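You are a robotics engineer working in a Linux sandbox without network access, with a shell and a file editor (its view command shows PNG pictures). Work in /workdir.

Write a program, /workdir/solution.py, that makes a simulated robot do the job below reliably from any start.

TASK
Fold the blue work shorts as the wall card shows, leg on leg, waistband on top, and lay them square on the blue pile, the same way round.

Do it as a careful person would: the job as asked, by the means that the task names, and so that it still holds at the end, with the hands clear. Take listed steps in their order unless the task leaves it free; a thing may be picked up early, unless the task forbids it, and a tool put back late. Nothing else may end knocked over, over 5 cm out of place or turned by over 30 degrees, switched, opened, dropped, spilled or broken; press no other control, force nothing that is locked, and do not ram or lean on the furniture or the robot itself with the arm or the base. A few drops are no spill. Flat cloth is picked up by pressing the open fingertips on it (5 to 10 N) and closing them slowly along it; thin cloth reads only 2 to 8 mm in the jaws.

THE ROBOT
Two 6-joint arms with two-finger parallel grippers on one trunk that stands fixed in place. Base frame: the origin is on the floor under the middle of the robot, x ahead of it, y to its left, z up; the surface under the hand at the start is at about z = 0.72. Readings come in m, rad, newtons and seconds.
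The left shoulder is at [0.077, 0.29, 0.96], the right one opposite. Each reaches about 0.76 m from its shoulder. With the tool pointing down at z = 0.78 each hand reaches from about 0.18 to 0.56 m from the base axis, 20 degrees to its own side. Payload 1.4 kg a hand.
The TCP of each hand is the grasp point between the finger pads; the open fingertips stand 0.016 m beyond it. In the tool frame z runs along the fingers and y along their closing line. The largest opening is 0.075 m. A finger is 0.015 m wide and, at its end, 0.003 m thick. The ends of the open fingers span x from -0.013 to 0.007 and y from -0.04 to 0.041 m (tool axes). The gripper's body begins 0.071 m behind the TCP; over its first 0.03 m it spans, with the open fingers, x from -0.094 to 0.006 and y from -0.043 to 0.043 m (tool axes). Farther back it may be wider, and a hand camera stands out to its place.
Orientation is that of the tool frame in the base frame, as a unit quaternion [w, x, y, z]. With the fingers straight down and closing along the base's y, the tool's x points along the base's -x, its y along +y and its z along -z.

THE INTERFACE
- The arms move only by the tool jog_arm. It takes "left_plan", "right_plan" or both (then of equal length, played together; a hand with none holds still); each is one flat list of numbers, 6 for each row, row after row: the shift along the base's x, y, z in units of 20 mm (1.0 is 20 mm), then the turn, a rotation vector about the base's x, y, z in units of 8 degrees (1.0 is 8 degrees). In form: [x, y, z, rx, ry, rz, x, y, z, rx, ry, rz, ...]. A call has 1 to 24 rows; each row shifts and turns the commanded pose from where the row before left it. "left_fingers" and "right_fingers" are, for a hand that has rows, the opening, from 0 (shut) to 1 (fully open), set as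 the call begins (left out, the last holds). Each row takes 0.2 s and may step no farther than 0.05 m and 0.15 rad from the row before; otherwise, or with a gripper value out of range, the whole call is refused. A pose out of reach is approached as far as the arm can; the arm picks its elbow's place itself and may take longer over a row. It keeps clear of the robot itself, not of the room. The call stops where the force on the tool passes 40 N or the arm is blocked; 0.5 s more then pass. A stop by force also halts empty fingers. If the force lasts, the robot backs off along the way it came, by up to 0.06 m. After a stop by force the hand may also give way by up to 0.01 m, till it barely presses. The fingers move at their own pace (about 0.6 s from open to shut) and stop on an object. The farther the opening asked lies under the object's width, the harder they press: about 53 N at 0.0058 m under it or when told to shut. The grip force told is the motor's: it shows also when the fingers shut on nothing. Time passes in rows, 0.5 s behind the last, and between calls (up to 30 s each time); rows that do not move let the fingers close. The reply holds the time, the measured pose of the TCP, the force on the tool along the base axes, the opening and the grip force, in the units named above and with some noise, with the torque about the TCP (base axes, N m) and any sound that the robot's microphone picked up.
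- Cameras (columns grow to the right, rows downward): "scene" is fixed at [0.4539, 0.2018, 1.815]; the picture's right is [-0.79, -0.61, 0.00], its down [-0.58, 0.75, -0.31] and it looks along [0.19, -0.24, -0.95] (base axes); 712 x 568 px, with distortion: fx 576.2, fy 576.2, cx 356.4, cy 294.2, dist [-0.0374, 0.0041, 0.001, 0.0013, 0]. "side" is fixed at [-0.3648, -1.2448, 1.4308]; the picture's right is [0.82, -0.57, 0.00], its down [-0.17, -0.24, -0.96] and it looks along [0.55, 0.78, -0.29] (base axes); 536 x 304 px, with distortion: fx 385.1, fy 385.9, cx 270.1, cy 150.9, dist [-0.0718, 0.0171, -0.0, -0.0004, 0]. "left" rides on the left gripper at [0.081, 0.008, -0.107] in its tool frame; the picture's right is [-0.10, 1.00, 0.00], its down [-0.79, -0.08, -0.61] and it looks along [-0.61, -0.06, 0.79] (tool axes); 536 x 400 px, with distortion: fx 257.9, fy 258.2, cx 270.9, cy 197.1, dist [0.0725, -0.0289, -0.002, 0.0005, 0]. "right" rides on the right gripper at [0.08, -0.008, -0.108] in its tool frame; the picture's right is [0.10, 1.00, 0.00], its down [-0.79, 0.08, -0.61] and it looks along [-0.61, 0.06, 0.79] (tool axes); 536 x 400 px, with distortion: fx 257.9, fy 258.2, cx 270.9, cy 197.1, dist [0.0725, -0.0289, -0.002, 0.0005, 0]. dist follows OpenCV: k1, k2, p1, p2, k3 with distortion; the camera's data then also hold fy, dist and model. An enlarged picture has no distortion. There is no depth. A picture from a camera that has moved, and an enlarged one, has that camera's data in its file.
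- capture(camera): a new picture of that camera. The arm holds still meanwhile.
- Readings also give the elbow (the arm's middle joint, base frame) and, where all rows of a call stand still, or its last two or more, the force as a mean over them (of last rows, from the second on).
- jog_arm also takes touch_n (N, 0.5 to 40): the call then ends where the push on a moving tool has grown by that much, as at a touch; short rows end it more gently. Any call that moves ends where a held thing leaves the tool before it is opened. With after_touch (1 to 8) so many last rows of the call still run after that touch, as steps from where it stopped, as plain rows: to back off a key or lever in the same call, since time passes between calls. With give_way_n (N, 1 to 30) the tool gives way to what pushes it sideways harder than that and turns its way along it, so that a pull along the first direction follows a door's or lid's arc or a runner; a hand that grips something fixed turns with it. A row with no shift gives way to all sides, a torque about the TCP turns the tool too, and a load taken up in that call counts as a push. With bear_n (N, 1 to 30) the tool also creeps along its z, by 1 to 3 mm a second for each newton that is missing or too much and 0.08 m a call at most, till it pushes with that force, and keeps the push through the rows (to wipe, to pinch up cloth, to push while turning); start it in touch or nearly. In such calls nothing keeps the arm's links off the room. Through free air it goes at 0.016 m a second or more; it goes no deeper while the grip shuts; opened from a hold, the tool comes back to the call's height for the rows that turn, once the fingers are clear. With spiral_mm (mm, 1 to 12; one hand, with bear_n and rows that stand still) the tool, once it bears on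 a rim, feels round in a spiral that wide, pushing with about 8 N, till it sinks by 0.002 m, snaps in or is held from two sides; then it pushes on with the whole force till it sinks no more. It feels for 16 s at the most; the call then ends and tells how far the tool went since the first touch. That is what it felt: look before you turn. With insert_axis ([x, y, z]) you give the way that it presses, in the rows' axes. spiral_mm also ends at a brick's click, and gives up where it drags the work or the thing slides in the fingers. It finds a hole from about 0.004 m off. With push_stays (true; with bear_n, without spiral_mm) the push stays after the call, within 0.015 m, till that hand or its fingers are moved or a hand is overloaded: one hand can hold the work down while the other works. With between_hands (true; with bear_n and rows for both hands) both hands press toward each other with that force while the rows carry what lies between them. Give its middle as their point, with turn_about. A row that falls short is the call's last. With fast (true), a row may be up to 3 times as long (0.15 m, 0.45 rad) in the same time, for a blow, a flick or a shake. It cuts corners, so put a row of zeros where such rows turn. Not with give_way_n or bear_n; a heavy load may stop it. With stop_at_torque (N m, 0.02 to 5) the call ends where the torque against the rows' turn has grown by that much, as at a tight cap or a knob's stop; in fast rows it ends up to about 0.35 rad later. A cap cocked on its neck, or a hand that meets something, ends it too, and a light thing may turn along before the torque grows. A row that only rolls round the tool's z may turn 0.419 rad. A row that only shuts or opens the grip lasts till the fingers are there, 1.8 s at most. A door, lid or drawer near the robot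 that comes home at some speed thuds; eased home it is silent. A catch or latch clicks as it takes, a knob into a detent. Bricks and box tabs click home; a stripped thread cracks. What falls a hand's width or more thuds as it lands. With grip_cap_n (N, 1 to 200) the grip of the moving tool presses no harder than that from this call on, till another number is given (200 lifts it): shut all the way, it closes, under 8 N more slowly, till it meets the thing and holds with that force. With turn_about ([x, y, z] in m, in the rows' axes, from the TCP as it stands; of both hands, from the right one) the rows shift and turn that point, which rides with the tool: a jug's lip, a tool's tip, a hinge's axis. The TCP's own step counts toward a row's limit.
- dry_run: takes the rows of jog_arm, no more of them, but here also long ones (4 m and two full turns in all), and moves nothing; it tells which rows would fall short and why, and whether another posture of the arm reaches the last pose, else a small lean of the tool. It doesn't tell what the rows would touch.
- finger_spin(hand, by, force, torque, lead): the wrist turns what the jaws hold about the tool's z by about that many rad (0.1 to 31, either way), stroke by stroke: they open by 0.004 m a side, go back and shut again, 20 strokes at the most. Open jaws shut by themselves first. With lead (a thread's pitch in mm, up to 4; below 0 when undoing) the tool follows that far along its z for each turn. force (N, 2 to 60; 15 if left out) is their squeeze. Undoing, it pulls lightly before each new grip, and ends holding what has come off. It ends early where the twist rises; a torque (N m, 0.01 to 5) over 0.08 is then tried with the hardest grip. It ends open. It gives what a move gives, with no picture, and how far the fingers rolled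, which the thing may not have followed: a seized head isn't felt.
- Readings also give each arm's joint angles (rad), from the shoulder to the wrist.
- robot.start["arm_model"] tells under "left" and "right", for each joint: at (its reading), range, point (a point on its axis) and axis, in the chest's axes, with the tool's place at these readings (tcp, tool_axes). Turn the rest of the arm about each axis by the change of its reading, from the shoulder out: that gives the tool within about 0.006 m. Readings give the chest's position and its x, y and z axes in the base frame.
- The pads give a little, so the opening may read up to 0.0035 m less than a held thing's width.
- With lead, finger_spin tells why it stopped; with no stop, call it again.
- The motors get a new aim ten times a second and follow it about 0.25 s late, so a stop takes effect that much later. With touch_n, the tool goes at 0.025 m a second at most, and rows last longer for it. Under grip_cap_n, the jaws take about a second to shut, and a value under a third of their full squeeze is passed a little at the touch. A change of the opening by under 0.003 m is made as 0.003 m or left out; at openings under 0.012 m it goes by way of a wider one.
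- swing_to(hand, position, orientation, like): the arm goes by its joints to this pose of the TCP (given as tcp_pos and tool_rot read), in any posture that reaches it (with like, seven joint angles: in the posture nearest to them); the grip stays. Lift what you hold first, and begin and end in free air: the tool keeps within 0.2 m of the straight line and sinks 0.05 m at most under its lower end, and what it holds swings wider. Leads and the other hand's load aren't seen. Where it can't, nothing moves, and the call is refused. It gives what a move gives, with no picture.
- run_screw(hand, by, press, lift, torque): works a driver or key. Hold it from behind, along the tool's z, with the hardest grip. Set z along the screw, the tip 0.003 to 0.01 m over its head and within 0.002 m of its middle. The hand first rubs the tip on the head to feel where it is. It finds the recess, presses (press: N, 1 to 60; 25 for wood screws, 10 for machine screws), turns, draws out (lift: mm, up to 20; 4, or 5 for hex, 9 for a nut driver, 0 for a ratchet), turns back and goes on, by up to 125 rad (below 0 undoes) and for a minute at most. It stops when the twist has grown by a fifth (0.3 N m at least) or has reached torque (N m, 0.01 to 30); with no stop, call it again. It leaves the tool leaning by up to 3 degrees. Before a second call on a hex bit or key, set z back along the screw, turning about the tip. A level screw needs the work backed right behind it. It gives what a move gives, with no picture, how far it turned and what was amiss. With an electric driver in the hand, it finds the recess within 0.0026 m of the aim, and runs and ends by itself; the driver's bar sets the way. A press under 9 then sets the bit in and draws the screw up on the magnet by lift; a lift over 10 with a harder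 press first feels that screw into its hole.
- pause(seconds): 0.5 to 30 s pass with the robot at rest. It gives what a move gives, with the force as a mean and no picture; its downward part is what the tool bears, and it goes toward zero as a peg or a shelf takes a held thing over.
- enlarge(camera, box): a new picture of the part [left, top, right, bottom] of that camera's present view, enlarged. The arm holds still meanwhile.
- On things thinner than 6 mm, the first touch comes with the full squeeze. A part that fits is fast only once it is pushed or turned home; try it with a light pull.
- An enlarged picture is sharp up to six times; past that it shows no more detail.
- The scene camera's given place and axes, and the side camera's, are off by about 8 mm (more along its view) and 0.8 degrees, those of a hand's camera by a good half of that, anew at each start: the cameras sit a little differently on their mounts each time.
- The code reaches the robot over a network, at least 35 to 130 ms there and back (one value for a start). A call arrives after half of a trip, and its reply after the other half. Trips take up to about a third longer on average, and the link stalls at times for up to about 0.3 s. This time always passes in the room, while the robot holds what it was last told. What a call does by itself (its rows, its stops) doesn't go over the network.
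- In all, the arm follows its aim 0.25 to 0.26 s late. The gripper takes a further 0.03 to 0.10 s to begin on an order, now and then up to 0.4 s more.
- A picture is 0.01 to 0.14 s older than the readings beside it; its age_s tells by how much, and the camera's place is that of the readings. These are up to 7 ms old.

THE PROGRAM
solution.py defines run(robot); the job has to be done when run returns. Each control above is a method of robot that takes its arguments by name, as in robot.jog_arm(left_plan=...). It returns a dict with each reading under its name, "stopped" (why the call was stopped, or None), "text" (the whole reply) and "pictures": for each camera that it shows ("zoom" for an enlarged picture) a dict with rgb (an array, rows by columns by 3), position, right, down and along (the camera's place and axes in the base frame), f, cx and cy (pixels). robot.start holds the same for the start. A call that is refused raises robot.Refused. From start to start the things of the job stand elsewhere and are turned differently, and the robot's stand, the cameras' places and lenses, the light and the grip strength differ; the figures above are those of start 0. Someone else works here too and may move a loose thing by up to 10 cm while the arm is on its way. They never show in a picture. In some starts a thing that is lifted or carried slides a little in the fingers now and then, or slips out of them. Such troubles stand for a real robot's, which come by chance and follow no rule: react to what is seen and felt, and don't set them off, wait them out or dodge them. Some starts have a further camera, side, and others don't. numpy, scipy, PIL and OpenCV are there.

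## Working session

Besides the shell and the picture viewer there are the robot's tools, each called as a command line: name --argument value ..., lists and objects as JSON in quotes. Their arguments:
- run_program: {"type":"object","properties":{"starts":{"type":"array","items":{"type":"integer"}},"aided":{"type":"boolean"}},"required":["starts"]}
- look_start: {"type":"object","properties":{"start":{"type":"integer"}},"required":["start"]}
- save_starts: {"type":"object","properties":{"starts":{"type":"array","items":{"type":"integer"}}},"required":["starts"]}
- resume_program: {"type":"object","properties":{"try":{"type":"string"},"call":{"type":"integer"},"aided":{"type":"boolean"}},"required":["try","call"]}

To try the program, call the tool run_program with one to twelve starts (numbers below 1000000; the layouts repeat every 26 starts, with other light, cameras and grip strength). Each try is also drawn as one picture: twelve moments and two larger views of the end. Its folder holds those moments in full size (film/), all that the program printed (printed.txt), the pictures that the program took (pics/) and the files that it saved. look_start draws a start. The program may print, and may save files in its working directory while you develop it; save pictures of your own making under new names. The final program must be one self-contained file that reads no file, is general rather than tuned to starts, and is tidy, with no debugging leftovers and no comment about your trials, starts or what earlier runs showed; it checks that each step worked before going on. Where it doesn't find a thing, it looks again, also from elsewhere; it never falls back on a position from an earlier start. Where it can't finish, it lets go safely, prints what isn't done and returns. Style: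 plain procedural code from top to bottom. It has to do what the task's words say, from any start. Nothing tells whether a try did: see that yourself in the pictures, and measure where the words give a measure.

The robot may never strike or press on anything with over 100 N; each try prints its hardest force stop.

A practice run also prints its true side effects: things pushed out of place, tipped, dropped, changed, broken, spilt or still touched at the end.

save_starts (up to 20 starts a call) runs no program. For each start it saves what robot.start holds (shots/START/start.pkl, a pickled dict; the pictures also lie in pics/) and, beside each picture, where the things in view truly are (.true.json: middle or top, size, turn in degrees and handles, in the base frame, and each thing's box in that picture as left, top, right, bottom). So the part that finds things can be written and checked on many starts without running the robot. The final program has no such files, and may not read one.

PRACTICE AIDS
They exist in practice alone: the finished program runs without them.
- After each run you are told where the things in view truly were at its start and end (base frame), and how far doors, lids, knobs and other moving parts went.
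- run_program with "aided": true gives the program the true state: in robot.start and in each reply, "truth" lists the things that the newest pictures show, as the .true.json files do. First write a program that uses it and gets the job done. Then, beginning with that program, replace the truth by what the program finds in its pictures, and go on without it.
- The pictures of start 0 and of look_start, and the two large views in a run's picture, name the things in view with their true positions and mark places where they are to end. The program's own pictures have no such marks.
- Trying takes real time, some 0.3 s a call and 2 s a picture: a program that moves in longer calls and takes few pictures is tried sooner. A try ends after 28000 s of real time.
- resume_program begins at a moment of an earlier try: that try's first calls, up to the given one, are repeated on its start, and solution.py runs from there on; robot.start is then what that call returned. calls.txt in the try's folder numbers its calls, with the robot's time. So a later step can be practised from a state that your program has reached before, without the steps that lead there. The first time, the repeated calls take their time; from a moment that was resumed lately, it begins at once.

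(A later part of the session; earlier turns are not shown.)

View /workdir/runs/066_start213/film.png

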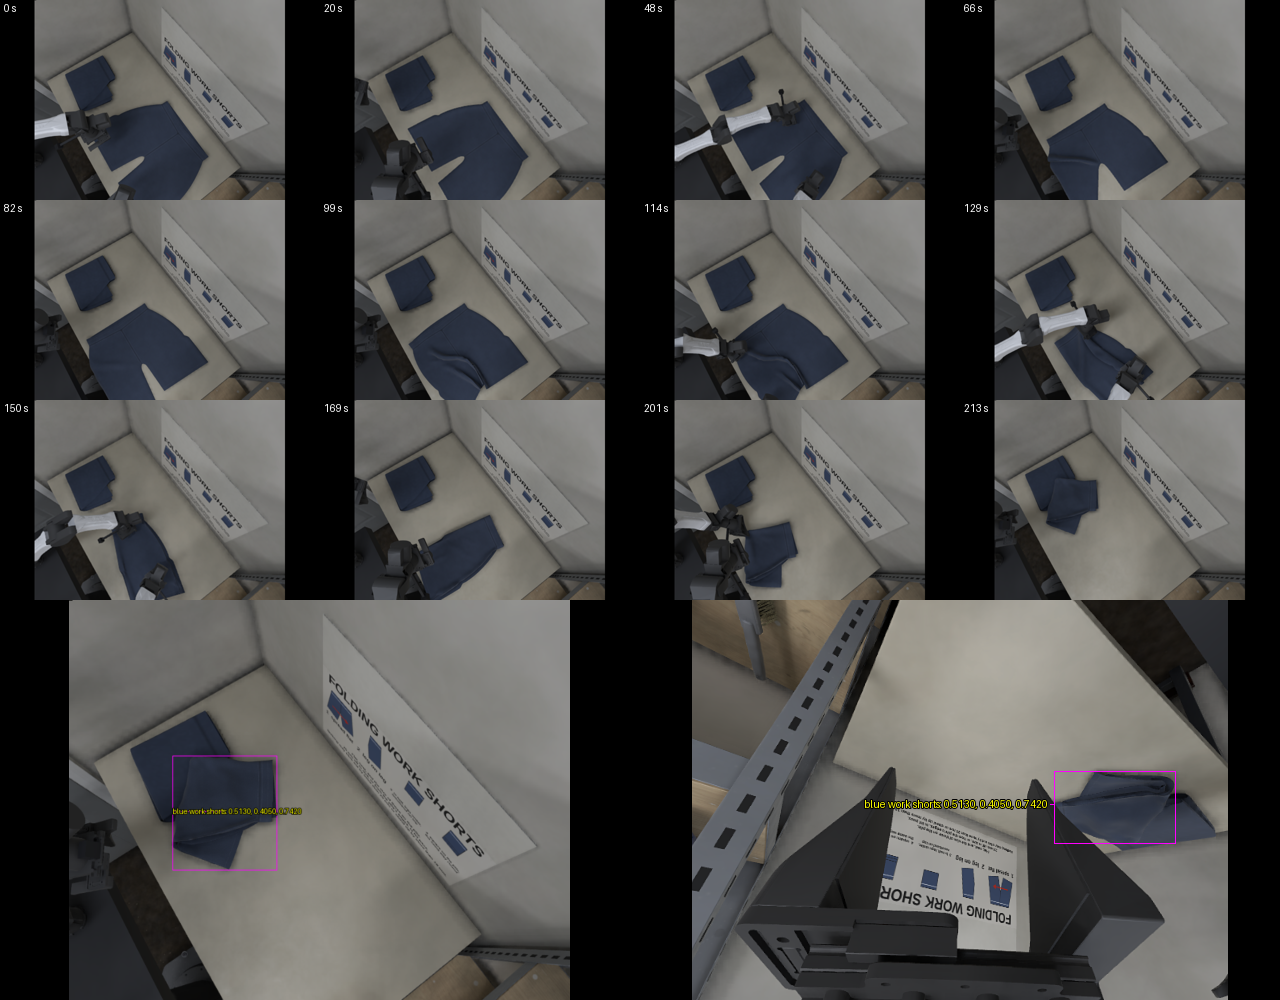

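```bash
cd /workdir && sed -n 125,190p runs/066_start213/calls.txt | cut -c1-200; ls runs/066_start213/pics | grep png | tr '\n' ' '
```

```text
125 152.8 s jog_arm
126 154.0 s jog_arm
127 155.0 s jog_arm
128 156.0 s jog_arm
129 157.0 s jog_arm
130 158.0 s jog_arm
131 159.1 s jog_arm
132 160.1 s jog_arm
133 160.9 s jog_arm
134 162.2 s jog_arm
135 165.9 s jog_arm
136 165.9 s capture
137 166.1 s capture
138 166.1 s capture
139 168.9 s jog_arm
140 168.9 s capture
141 169.0 s capture
142 169.1 s capture
143 171.2 s jog_arm
144 171.3 s capture
145 176.6 s jog_arm
146 180.8 s jog_arm
147 180.9 s capture
148 181.0 s capture
149 181.1 s capture
150 183.1 s jog_arm
151 185.1 s jog_arm
152 187.4 s jog_arm
153 188.7 s jog_arm
154 191.9 s jog_arm
155 196.7 s jog_arm
156 197.7 s jog_arm
157 201.3 s jog_arm
158 201.3 s capture
159 201.4 s capture
160 201.5 s capture
161 204.9 s jog_arm
162 205.0 s capture
163 205.1 s capture
164 206.8 s jog_arm
165 206.8 s capture
166 207.0 s capture
167 207.8 s jog_arm
168 208.8 s jog_arm
169 213.4 s jog_arm
000_left.png 000_right.png 000_scene.png 000_side.png 001_left.png 002_right.png 004_scene.png 005_left.png 006_right.png 008_left.png 009_right.png 011_left.png 012_right.png 015_left.png 016_right.png 018_left.png 019_right.png 022_scene.png 023_left.png 024_right.png 026_left.png 030_scene.png 031_left.png 032_right.png 054_scene.png 055_left.png 056_right.png 070_scene.png 071_left.png 072_right.png 085_scene.png 086_left.png 087_right.png 089_scene.png 090_left.png 091_right.png 093_scene.png 094_left.png 095_right.png 103_scene.png 104_left.png 105_right.png 112_scene.png 113_left.png 114_right.png 116_scene.png 117_left.png 118_right.png 124_scene.png 125_left.png 126_right.png 128_scene.png 129_left.png 130_right.png 152_scene.png 153_left.png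 154_right.png 156_scene.png 157_left.png 158_right.png 160_left.png 164_scene.png 165_left.png 166_right.png 176_scene.png 177_left.png 178_right.png 180_scene.png 181_right.png 183_scene.png 184_right.png 
```

```bash
cd /workdir && python -c "
import cv2,numpy as np
d='runs/066_start213/pics/'
def z(n,box=None,k=1):
    im=cv2.imread(d+n)
    if box: im=im[box[1]:box[3],box[0]:box[2]]
    im=cv2.resize(im,(640,480),interpolation=cv2.INTER_CUBIC)
    return np.clip(im.astype(float)*1.5,0,255).astype(np.uint8)
cv2.imwrite('out/a.png',np.vstack([np.hstack([z('164_scene.png',(40,230,480,560)),z('176_scene.png',(40,230,480,560))]),np.hstack([z('178_right.png'),z('177_left.png')])]))
"
```

```text
(no output)
```

View /workdir/out/a.png

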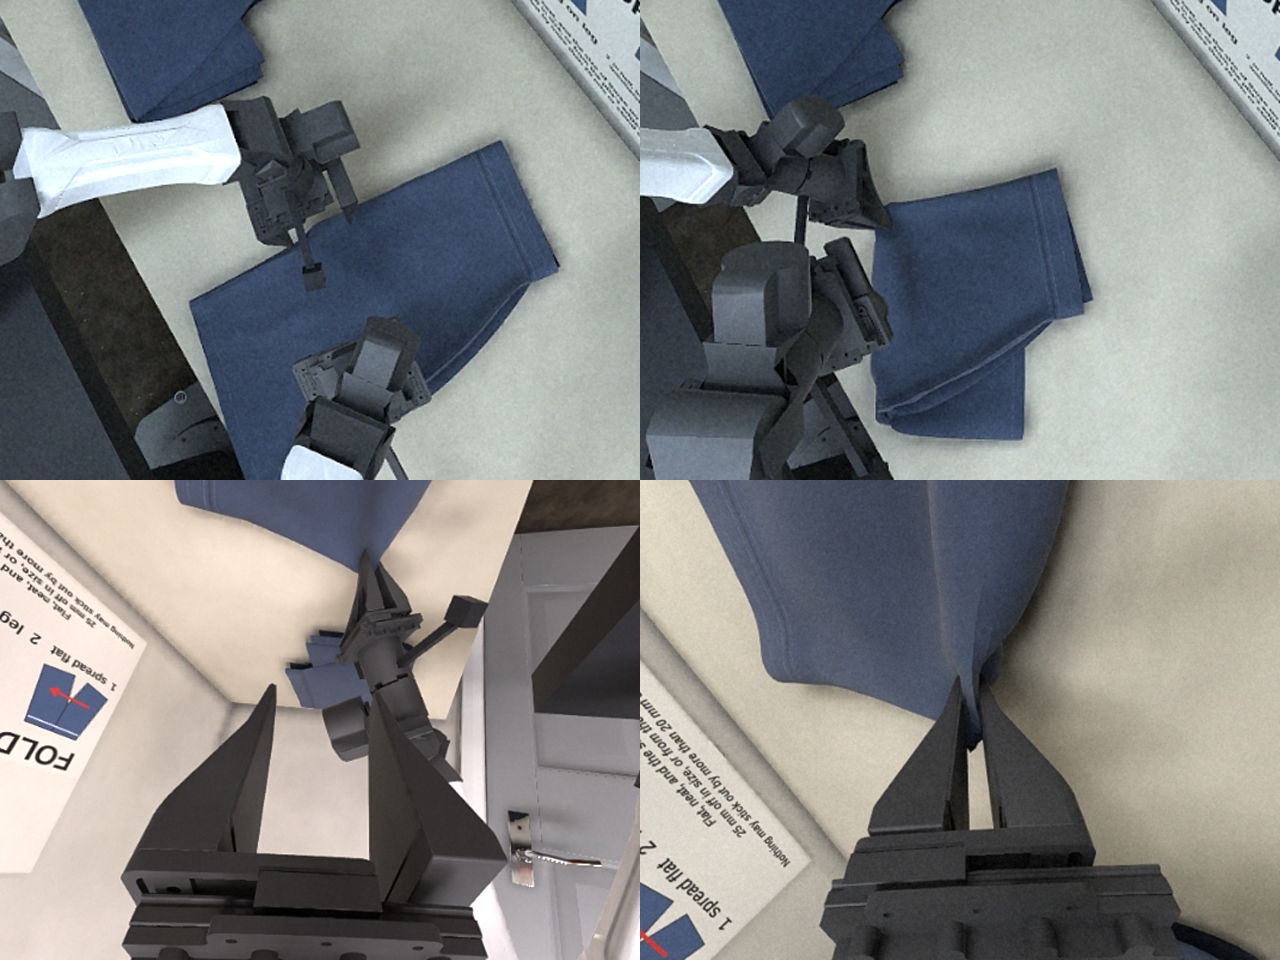

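```bash
cd /workdir && cat dev/k20.py; cat dev/k18.py; cat dev/off.py; python dev/k20.py 062 063 2>&1 | tail -40
```

```text
import sys,glob,re,numpy as np
np.set_printoptions(precision=2,suppress=True,linewidth=200)
def spin(a): c,s=np.cos(np.radians(a)),np.sin(np.radians(a)); return np.array([[c,-s],[s,c]])
rows=[];names='uL vL uR vR u0L u0R wL wR strip lay xL yL Av Bv Bu est'.split()
for R in sys.argv[1:]:
  for d in sorted(glob.glob(f'/workdir/runs/{R}_*'),key=lambda s:int(s.split('start')[1])%26):
    T=open(d+'/log.txt').read().split('\n'); s=int(d.split('start')[1])
    def cs(l): return np.array(eval(re.search(r'(\[\[.*\]\])',l)[1]))
    g=lambda l,k:np.array(re.search(re.escape(k)+r' ?\[(.*?)\]',l)[1].replace(',',' ').split(),float)
    i0=[i for i,l in enumerate(T) if ' fold_in_half ' in l]
    lay=[l for l in T if 'LAYERS' in l]
    if not i0 or not lay: continue
    P=T[:i0[0]]; c=cs([l for l in P if ' TRUTH ' in l][-1])[:,:2]
    h=np.degrees(np.arctan2(*(c[2]-c[1])[::-1]))-14.2; own=lambda p:((p[:2]-c[1])@spin(h)+(0,-0.3185))*1e3
    pin={k:[l for l in P if re.match(r'#\d+ pinch .* %s p='%k,l)][-1] for k in 'lr'}; pre={k:[l for l in P if re.match(r'#\d+ press .* %s p='%k,l)][-1] for k in 'lr'}
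    e=[l for l in T if ' fold_in_half ' in l][4:6]; lh=np.degrees(np.arctan2(*(g(e[0],'p=')-g(e[1],'p='))[1::-1]))-90
    est=np.array(re.search(r'-> \[(.*?)\]',[l for l in P if 'locate find_strip' in l][-1])[1].split(),float)
    x=[*own(g(pin['l'],'p=')),*own(g(pin['r'],'p=')),own(g(pre['l'],'p='))[0],own(g(pre['r'],'p='))[0],*[float(pin[k].split('w=')[1])*1e3 for k in 'lr'],h,lh,*g(pin['l'],'p=')[:2]*1e3,((c[3]-c[2])@spin(h))[1]*1e3,*((c[0]-c[1])@spin(h))[::-1]*1e3,est[2]-h]
    y=g(lay[-1]," B'"); rows.append(x+[*y]); print(f'{R} {s:3d} L{s%26:2d}',' '.join(f'{v:6.1f}' for v in rows[-1]))
print(names); r=np.array(rows); y=r[:,-1]
X=np.c_[r[:,:-2],r[:,0]-r[:,2],r[:,4]-r[:,5]]; names+=['du','du0']
for k,n in enumerate(names): print(n,round(np.corrcoef(X[:,k],y)[0,1],2),end='; ')
import itertools
for m in (1,2,3):
  res=[]
  for c in itertools.combinations(range(len(names)),m):
    A=np.c_[X[:,c]-X[:,c].mean(0),np.ones(len(y))]; b=np.linalg.lstsq(A,y,rcond=None)[0]; res.append(((y-A@b).std(),[names[k] for k in c],b))
  print(); [print(round(a,1),n,b) for a,n,b in sorted(res,key=lambda t:t[0])[:4]]
print(y.mean(),y.std())
import sys,glob,re,numpy as np
def spin(a): c,s=np.cos(np.radians(a)),np.sin(np.radians(a)); return np.array([[c,-s],[s,c]])
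for R in sys.argv[1:]:
  rows=[]
  for d in sorted(glob.glob(f'/workdir/runs/{R}_*'),key=lambda s:int(s.split('start')[1])%26):
    T=open(d+'/log.txt').read().split('\n'); s=int(d.split('start')[1])
    tr=[(i,l) for i,l in enumerate(T) if ' TRUTH ' in l]
    def cs(l): return np.array(eval(re.search(r'(\[\[.*\]\])',l)[1]))
    f=[(i,l) for i,l in tr if 'fold_leg_on_leg' in l]
    if len(f)<3: continue
    nxt=[l for i,l in tr if i>f[-1][0] and 'slide' in l]
    out=[]
    for l in [f[-1][1]]+nxt[:1]:
        c=cs(l)[:,:2]; h=np.degrees(np.arctan2(*(c[2]-c[1])[::-1]))-14.2
        out+=[*((c[0]-c[1])@spin(h)*1e3),*((c[3]-c[2])@spin(h)*1e3),np.linalg.norm(c[2]-c[1])*1e3]
    lay=[l for l in T if 'LAYERS' in l]
    g=lambda l,k:np.array(re.search(re.escape(k)+r' \[(.*?)\]',l)[1].split(),float)
    if not lay: continue
    out+=[*g(lay[0],"B-B'"),*g(lay[-1],"B-B'"),*g(lay[-1]," B'")]
    print(f'{R} {s:3d} L{s%26:2d}',' | '.join(' '.join(f'{x:4.0f}' for x in out[a:b]) for a,b in((0,5),(5,10),(10,12),(12,14),(14,16)))); rows.append(out)
  print('mean      ',np.mean(rows,0).round()); print('sd        ',np.std(rows,0).round())
"offline replay of the views of a run"
import sys,glob,pickle; sys.path.insert(0,'/workdir/dev')
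exec(''.join(open(f).read() for f in sorted(glob.glob('/workdir/src/*.py'))))
np.set_printoptions(precision=3,suppress=True,linewidth=200)
class Rep:
    def capture(s,camera): return {'pictures':{camera:s.p}}
def views_of(run,ns):
    global LOG
    LOG=pickle.load(open(f'/workdir/runs/{run}/log.pkl','rb')); out=[]; r=Rep()
    for p in LOG['pics']:
        if p['n'] in ns:
            state.update(LOG['states'][p['n']][0],robot=r,reply=p['reply']); r.p=dict(p['pic'],rgb=cv2.imdecode(p['pic']['rgb'],1)); v=see(p['cam']); v['rgb']=r.p['rgb']; v['n']=p['n']; out.append(v)
    return out
def paint(v,shapes=()):
    im=cv2.convertScaleAbs(v['rgb'][:,:,::-1],alpha=190/np.percentile(v['rgb'],90)).astype(float)
    im[v['labels']>0]=im[v['labels']>0]*0.7+[70,0,0]; im[v['labels']<0]=im[v['labels']<0]*0.7+[0,60,0]; im=np.ascontiguousarray(im.astype(np.uint8))
    pos,ax=viewpoint(v,state['errors'])
    for shape,place in shapes:
        if place is None: continue
        for o,h in shape:
            P=on_table(place,rim(o)[0]); a=(np.c_[P,np.full(len(P),TABLE+h)]-pos)@ax; a=a[(a[:,2]>0.02)&(np.hypot(a[:,0],a[:,1])<1.4*a[:,2])]
            if len(a):
                for x,y in cv2.projectPoints(a,np.zeros(3),np.zeros(3),v['lens'],v['bend'])[0][:,0]: cv2.circle(im,(int(x),int(y)),1,(0,0,255),-1)
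    cv2.putText(im,'#%d'%v['n'],(3,16),0,0.55,(0,0,255),2); return im
def sheet(ims,cols,w=600):
    ims=[cv2.resize(i,(w,int(w*0.78)),interpolation=cv2.INTER_AREA) for i in ims]; ims+=[ims[0]*0]*(-len(ims)%cols)
    cv2.imwrite('/workdir/out/a.png',np.vstack([np.hstack(ims[k:k+cols]) for k in range(0,len(ims),cols)]))
062   9 L 9  224.4  -44.6  215.9 -226.1  209.2  208.4    6.8    7.2  -10.4  -19.8  464.0  152.0   -0.4   22.1    4.1   -0.1   56.0 -150.0
062  35 L 9  218.6  -48.0  211.3 -229.6  207.4  205.5    8.3    7.0   -9.4  -20.7  460.0  149.0  -10.4   26.0   -2.3   -1.4   52.0 -151.0
062  11 L11  221.0  -46.1  224.3 -228.1  208.2  216.6    6.4    8.6   -7.3  -15.4  458.0  152.0   14.3   16.2    8.0    1.9   73.0 -115.0
062  44 L18  214.8  -43.6  216.2 -226.9  205.6  206.8    8.9    8.6  -11.4  -27.5  458.0  152.0   -3.3   24.5   -4.9   -1.2   50.0 -149.0
062  18 L18  227.0  -46.0  211.4 -232.3  216.6  205.1    8.6    7.2   -9.8  -27.6  461.0  146.0  -10.9   27.1   -1.6   -2.3   51.0 -155.0
062  45 L19  218.6  -43.0  221.5 -221.4  206.0  210.7    7.8    7.4  -12.2  -18.0  457.0  152.0   12.4   16.6    5.6    0.3   63.0 -134.0
062  20 L20  215.9  -39.3  216.1 -225.7  206.0  208.7    8.5    9.1  -12.5  -25.9  457.0  151.0    6.5   27.1    2.2   -0.3   57.0 -147.0
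062  21 L21  217.6  -43.3  212.0 -233.6  201.0  205.1    5.9    8.6  -12.0  -22.8  486.0  155.0   10.8   20.0    2.9    0.5   54.0 -145.0
062  23 L23  228.6  -51.6  220.4 -235.7  211.1  212.0    7.8    8.6   -4.3  -26.9  459.0  134.0    1.1    5.9   11.6   -0.6   66.0 -133.0
062  24 L24  215.5  -45.3  215.1 -228.2  205.9  207.6    7.8    8.0  -13.2  -19.2  459.0  148.0    5.6   18.6    4.9    0.3   60.0 -141.0
062  25 L25  221.7  -49.8  216.9 -232.4  210.6  207.4    6.7    9.2   -8.3  -16.6  460.0  131.0  -10.1   17.4    1.5   -1.1   52.0 -152.0
063  31 L 5  220.2  -49.5  211.3 -234.1  212.0  204.4    6.5    8.3  -10.4  -26.3  481.0  148.0   -1.1   13.9    3.6   -0.2   43.0 -161.0
063  32 L 6  217.1  -41.3  215.6 -226.7  201.4  208.3    8.4    8.1  -12.0  -12.9  452.0  149.0    3.1   25.5   -0.3   -0.2   58.0 -141.0
063   9 L 9  214.5  -46.4  213.3 -228.6  205.2  206.8    8.3    6.5  -10.4  -21.1  448.0  154.0    3.6   28.2    4.0    0.2   65.0 -136.0
063  36 L10  221.3  -41.8  217.5 -227.3  206.2  208.4    7.2   10.9  -10.0  -21.6  460.0  157.0   -2.3   12.9    3.8    0.2   67.0 -130.0
063  11 L11  225.6  -48.2  215.3 -229.7  210.4  211.6    7.2    7.9   -8.5  -14.3  464.0  153.0   15.6   12.5    9.3    1.7   60.0 -142.0
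063  39 L13  218.7  -48.0  209.7 -234.3  206.6  204.1    6.8    8.8  -11.2  -19.9  458.0  156.0   -2.5    9.8    3.2   -1.3   63.0 -134.0
063  41 L15  220.0  -40.9  215.6 -229.6  206.0  206.4    7.1    8.3  -11.5  -21.6  479.0  156.0    0.6   15.5    6.0   -0.4   56.0 -144.0
063  18 L18  220.5  -42.8  215.8 -231.8  209.4  207.0   10.1    8.2  -10.5  -27.7  456.0  150.0   -9.1   22.4   -0.1   -1.5   57.0 -147.0
063  45 L19  213.9  -41.1  215.6 -225.6  206.8  206.5    6.3    7.2  -11.8  -18.0  454.0  152.0   11.3   29.5    9.2    0.0   52.0 -148.0
063  23 L23  221.0  -55.6  220.6 -236.4  211.8  212.0    6.0    8.1   -8.1  -27.1  457.0  145.0   -0.7    2.8    5.7   -2.5   67.0 -125.0
063  24 L24  214.6  -42.6  214.9 -226.0  205.3  205.9    8.0    7.2  -12.7  -18.3  458.0  149.0    6.2   26.5   -0.8    0.2   56.0 -142.0
063  25 L25  219.0  -46.1  219.7 -229.9  207.9  209.7    8.3    7.3  -10.3  -16.6  458.0  137.0  -13.2   17.4    0.9   -1.4   63.0 -136.0
['uL', 'vL', 'uR', 'vR', 'u0L', 'u0R', 'wL', 'wR', 'strip', 'lay', 'xL', 'yL', 'Av', 'Bv', 'Bu', 'est']
uL 0.04; vL -0.18; uR 0.67; vR 0.02; u0L -0.18; u0R 0.73; wL -0.22; wR 0.21; strip 0.31; lay 0.26; xL -0.35; yL 0.09; Av 0.34; Bv -0.49; Bu 0.45; est 0.27; du -0.46; du0 -0.66; 
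6.8 ['u0R'] [   2.53 -141.67]
7.4 ['uR'] [   1.92 -141.67]
7.5 ['du0'] [  -1.6  -141.67]
8.7 ['Bv'] [  -0.69 -141.67]

5.9 ['Bv', 'du0'] [  -0.65   -1.55 -141.67]
6.2 ['u0L', 'du0'] [   1.81   -2.66 -141.67]
6.2 ['u0L', 'u0R'] [  -0.85    2.66 -141.67]
6.2 ['u0R', 'du0'] [   1.81   -0.85 -141.67]

4.8 ['xL', 'Bv', 'du0'] [  -0.43   -0.78   -1.35 -141.67]
5.5 ['u0L', 'u0R', 'Bv'] [  -1.1     2.22   -0.47 -141.67]
5.5 ['u0L', 'Bv', 'du0'] [   1.12   -0.47   -2.22 -141.67]
5.5 ['u0R', 'Bv', 'du0'] [   1.12   -0.47   -1.1  -141.67]
-141.66666666666666 9.927515074556954
```

```bash
cd /workdir && ls runs | sed 's/_start.*//' | sort | uniq -c | tail -30 | tr '\n' ' '; echo; ls runs | grep -E '^06[23]' | tr '\n' ' '; grep -nE 'fold_in_half|pinch|press|hover|find_strip|find_again' runs/063_start31/log.txt 2>/dev/null | tail -32 | cut -c1-220
```

```text
      1 039       1 040       1 041       1 042       1 043       1 044       1 045      12 046       1 047       1 048       1 049      12 050       8 051      12 052      12 053       2 054       1 055       1 056       6 057       1 058       1 059       1 060       1 061      12 062      12 063       1 064       1 065      12 066       1 067       1 068 
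062_start0 062_start11 062_start18 062_start20 062_start21 062_start23 062_start24 062_start25 062_start35 062_start44 062_start45 062_start9 063_start11 063_start18 063_start23 063_start24 063_start25 063_start31 063_start32 063_start36 063_start39 063_start41 063_start45 063_start9 120:#90 hover        t=123.7 r p=[ 0.351 -0.165  0.798] e=[3. 4. 6.] r=[ 0. -1. -0.] z=[ 0.09  0.04 -0.99] F=[0.2, -1.0, 1.6] w=0.0447
122:#93 locate find_again ['s', 'l', 'r'] guess [  0.638  -0.086 112.926] -> [  0.628  -0.083 113.551] agree 0.89 differ 0.00 doubt [0.043 0.042 0.4  ] n 108
123:#94 press        t=126.2 r p=[ 0.341 -0.17   0.724] e=[ 1. -1. -1.] r=[ 0.  0. -0.] z=[ 0.08  0.04 -1.  ] F=[0.2, -0.3, 1.4] w=0.0447
124:#95 press        t=128.3 r p=[ 0.341 -0.17   0.723] e=[ 1. -1. -2.] r=[-0.  0. -0.] z=[ 0.08  0.03 -1.  ] F=[-2.4, -0.3, 9.6] w=0.0447
125:#96 pinch        t=130.0 r p=[ 0.342 -0.171  0.722] e=[ 2. -2. -3.] r=[-1. -0. -0.] z=[ 0.08  0.02 -1.  ] F=[-1.4, 0.4, 9.0] w=0.0023
148:#112 locate find_strip ['s', 'l', 'r'] guess [ 0.357 -0.214 95.915] -> [ 0.358 -0.205 95.747] agree 0.99 differ 0.01 doubt [0.033 0.043 0.136] n 513
150:#113 hover        t=152.6 l p=[0.374 0.149 0.793] e=[2. 0. 3.] r=[ 0. -1.  0.] z=[ 0.01  0.01 -1.  ] F=[-2.1, 0.2, 1.3] w=0.0
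151:#113 hover        t=152.6 r p=[ 0.581 -0.116  0.799] e=[ 2. -4.  9.] r=[ 1. -0. -1.] z=[ 0.15  0.06 -0.99] F=[5.6, 3.3, 0.7] w=0.0
153:#116 locate find_strip ['s', 'l', 'r'] guess [ 0.358 -0.205 95.747] -> [ 0.362 -0.202 96.482] agree 0.94 differ 0.02 doubt [0.025 0.027 0.112] n 568
154:#117 press        t=155.3 l p=[0.37  0.15  0.725] e=[-2. -1.  2.] r=[ 0.  0. -0.] z=[-0.01  0.   -1.  ] F=[-0.8, -0.5, 1.5] w=0.0
155:#117 press        t=155.3 r p=[ 0.584 -0.106  0.732] e=[1. 0. 9.] r=[-0. -0.  0.] z=[ 0.15  0.05 -0.99] F=[4.9, 2.1, 2.9] w=0.0
156:#118 press        t=157.4 l p=[0.37  0.15  0.719] e=[-2. -2. -4.] r=[-0.  1. -0.] z=[-0.01 -0.   -1.  ] F=[-1.2, 0.7, 4.9] w=0.0
157:#118 press        t=157.4 r p=[ 0.584 -0.105  0.731] e=[1. 2. 8.] r=[-0. -0.  0.] z=[ 0.15  0.05 -0.99] F=[-6.5, -3.1, 5.6] w=0.0
193:#138 locate find_strip ['s', 'l', 'r'] guess [  0.288   0.24  -12.   ] -> [  0.275   0.238 -11.147] agree 0.90 differ 0.00 doubt [0.038 0.029 0.106] n 516
202:#146 hover        t=195.2 l p=[0.469 0.164 0.796] e=[-0.  0.  6.] r=[ 1. -0. -1.] z=[-0.01 -0.07 -1.  ] F=[1.2, 0.5, 1.7] w=0.0749
203:#146 hover        t=195.2 r p=[ 0.432 -0.044  0.795] e=[ 1. -2.  5.] r=[ 0. -0. -0.] z=[ 0.07  0.34 -0.94] F=[0.3, 0.3, 1.2] w=0.0744
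205:#149 locate find_strip ['s', 'l', 'r'] guess [  0.275   0.238 -11.147] -> [  0.272   0.233 -10.536] agree 0.72 differ 0.00 doubt [0.053 0.024 0.118] n 409
206:#149 locate find_again ['s', 'l', 'r'] guess [  0.272   0.233 -10.536] -> [  0.276   0.236 -11.032] agree 0.68 differ 0.00 doubt [0.082 0.068 0.266] n 113
207:#150 press        t=197.9 l p=[0.471 0.158 0.724] e=[ 3. -3.  1.] r=[-0. -0.  0.] z=[-0.01 -0.09 -1.  ] F=[0.9, 0.0, 2.1] w=0.0749
208:#150 press        t=197.9 r p=[ 0.43  -0.045  0.732] e=[-0.  1.  9.] r=[0. 0. 0.] z=[ 0.06  0.34 -0.94] F=[-1.1, -2.2, 7.0] w=0.0746
209:#151 press        t=199.9 l p=[0.474 0.155 0.717] e=[ 6. -6. -6.] r=[-1. -1.  0.] z=[-0.   -0.1  -0.99] F=[-2.1, 1.1, 6.9] w=0.0746
210:#151 press        t=199.9 r p=[ 0.43  -0.043  0.732] e=[0. 3. 9.] r=[1. 0. 0.] z=[ 0.06  0.35 -0.94] F=[-3.5, -3.9, 9.4] w=0.0746
211:#152 pinch        t=203.0 l p=[0.481 0.148 0.716] e=[ 13. -13.  -7.] r=[-3. -2.  0.] z=[ 0.01 -0.14 -0.99] F=[-2.3, 1.4, 10.6] w=0.0065
212:#152 pinch        t=203.0 r p=[ 0.439 -0.032  0.732] e=[ 9. 14.  9.] r=[ 2. -2.  0.] z=[ 0.09  0.37 -0.92] F=[-4.5, -3.6, 12.3] w=0.0083
213:#153 fold_in_half t=204.3 l p=[0.478 0.156 0.783] e=[ -1.  -4. -37.] r=[-1.  1.  1.] z=[ 0.11 -0.13 -0.99] F=[6.2, -1.3, -0.6] w=0.0065
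214:#153 fold_in_half t=204.3 r p=[ 0.436 -0.04   0.796] e=[ -3.   6. -24.] r=[1. 1. 0.] z=[ 0.17  0.32 -0.93] F=[-2.0, -1.2, -1.0] w=0.0078
215:#154 fold_in_half t=207.4 l p=[0.671 0.095 1.028] e=[ -7.   1. -12.] r=[ 1.  2. -0.] z=[ 0.71 -0.45 -0.54] F=[-8.7, 1.8, -4.1] w=0.0062
216:#154 fold_in_half t=207.4 r p=[ 0.583 -0.091  1.038] e=[-3.  4. -2.] r=[-0.  1.  1.] z=[ 0.87 -0.04 -0.48] F=[-1.0, -1.9, -0.5] w=0.0065
217:#155 fold_in_half t=212.4 l p=[0.404 0.23  0.765] e=[ 4. -1.  5.] r=[ 1. -1. -0.] z=[ 0.42 -0.29 -0.86] F=[1.1, -0.6, 2.3] w=0.006
218:#155 fold_in_half t=212.4 r p=[0.309 0.038 0.767] e=[ 1. -4.  7.] r=[-1. -1.  0.] z=[ 0.59  0.09 -0.8 ] F=[0.5, -0.6, -0.1] w=0.0065
219:#156 fold_in_half t=213.4 r p=[0.309 0.04  0.767] e=[ 1. -2.  7.] r=[-1. -1. -0.] z=[ 0.59  0.09 -0.81] F=[0.5, -0.1, 0.5] w=0.0455
220:#157 fold_in_half t=217.0 r p=[0.382 0.079 1.037] e=[ 2. -1.  7.] r=[-0. -1. -0.] z=[ 0.24  0.45 -0.86] F=[2.5, 2.6, 1.3] w=0.0455
```

```bash
cd /workdir && python dev/mk.py dev
```

```text
(no output)
```

run_program --starts '[213,219,263]' --aided true

```text
start 213: the program ran to its end; ended at 228 s after 176 calls; force stops 0; side effects: none; picture: runs/069_start213/film.png
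truly, at the start (base frame, m): blue work shorts middle [0.548, 0.026, 0.723], its own corners (two of the hem, then the upper outer ends) [[0.315, 0.346, 0.727], [0.306, -0.288, 0.727], [0.787, -0.176, 0.727], [0.792, 0.217, 0.731]], the middle of its top edge [0.79, 0.022, 0.722], 100% lying open; folded blue work shorts middle [0.485, 0.569, 0.744], turned -93.0 degrees
truly, at the end (base frame, m): blue work shorts middle [0.465, 0.593, 0.76], its own corners (two of the hem, then the upper outer ends) [[0.507, 0.417, 0.756], [0.527, 0.407, 0.755], [0.616, 0.52, 0.758], [0.616, 0.54, 0.771]], the middle of its top edge [0.625, 0.716, 0.756], 32% lying open; folded blue work shorts middle [0.485, 0.569, 0.744], turned -93.0 degrees; folded blue work shorts middle [0.464, 0.572, 0.728], turned -96.0 degrees; door lever middle [0.039, 0.816, 1.021], turned to -0.0 degrees (shut 0.0, open 40.0)
truly, parts that move: door lever turns from 0 (shut) to 40 (open) degrees: -0 at the start, -0 to -0 on the way, -0 at the end
The shorts lie folded on the pile.

start 219: the program ran to its end; ended at 231 s after 172 calls; force stops 0; side effects: none; picture: runs/069_start219/film.png
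truly, at the start (base frame, m): blue work shorts middle [0.421, 0.045, 0.723], its own corners (two of the hem, then the upper outer ends) [[0.183, 0.362, 0.726], [0.183, -0.272, 0.726], [0.662, -0.154, 0.727], [0.662, 0.239, 0.731]], the middle of its top edge [0.663, 0.045, 0.722], 100% lying open; folded blue work shorts middle [0.394, 0.563, 0.744], turned -82.0 degrees
truly, at the end (base frame, m): blue work shorts middle [0.368, 0.571, 0.761], its own corners (two of the hem, then the upper outer ends) [[0.432, 0.409, 0.742], [0.465, 0.402, 0.754], [0.524, 0.521, 0.758], [0.52, 0.541, 0.772]], the middle of its top edge [0.506, 0.715, 0.756], 31% lying open; folded blue work shorts middle [0.394, 0.563, 0.744], turned -82.0 degrees; folded blue work shorts middle [0.376, 0.564, 0.728], turned -84.0 degrees
truly, parts that move: door lever turns from 0 (shut) to 40 (open) degrees: -0 at the start, -0 to -0 on the way, -0 at the end
The shorts lie folded on the pile.

start 263: the program ran to its end; ended at 217 s after 172 calls; force stops 0; side effects: none; picture: runs/069_start263/film.png
truly, at the start (base frame, m): blue work shorts middle [0.477, 0.014, 0.723], its own corners (two of the hem, then the upper outer ends) [[0.225, 0.32, 0.726], [0.254, -0.314, 0.726], [0.727, -0.173, 0.727], [0.709, 0.219, 0.731]], the middle of its top edge [0.719, 0.025, 0.722], 100% lying open; folded blue work shorts middle [0.489, 0.534, 0.744], turned -99.0 degrees; folded blue work shorts middle [0.473, 0.544, 0.728], turned -102.0 degrees
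truly, at the end (base frame, m): blue work shorts middle [0.482, 0.57, 0.761], its own corners (two of the hem, then the upper outer ends) [[0.522, 0.396, 0.753], [0.534, 0.384, 0.754], [0.623, 0.481, 0.756], [0.624, 0.496, 0.77]], the middle of its top edge [0.649, 0.676, 0.76], 31% lying open; folded blue work shorts middle [0.489, 0.534, 0.744], turned -99.0 degrees; folded blue work shorts middle [0.473, 0.544, 0.728], turned -102.0 degrees
truly, parts that move: door lever turns from 0 (shut) to 40 (open) degrees: -0 at the start, -0 to -0 on the way, -0 at the end
The shorts lie folded on the pile.
```

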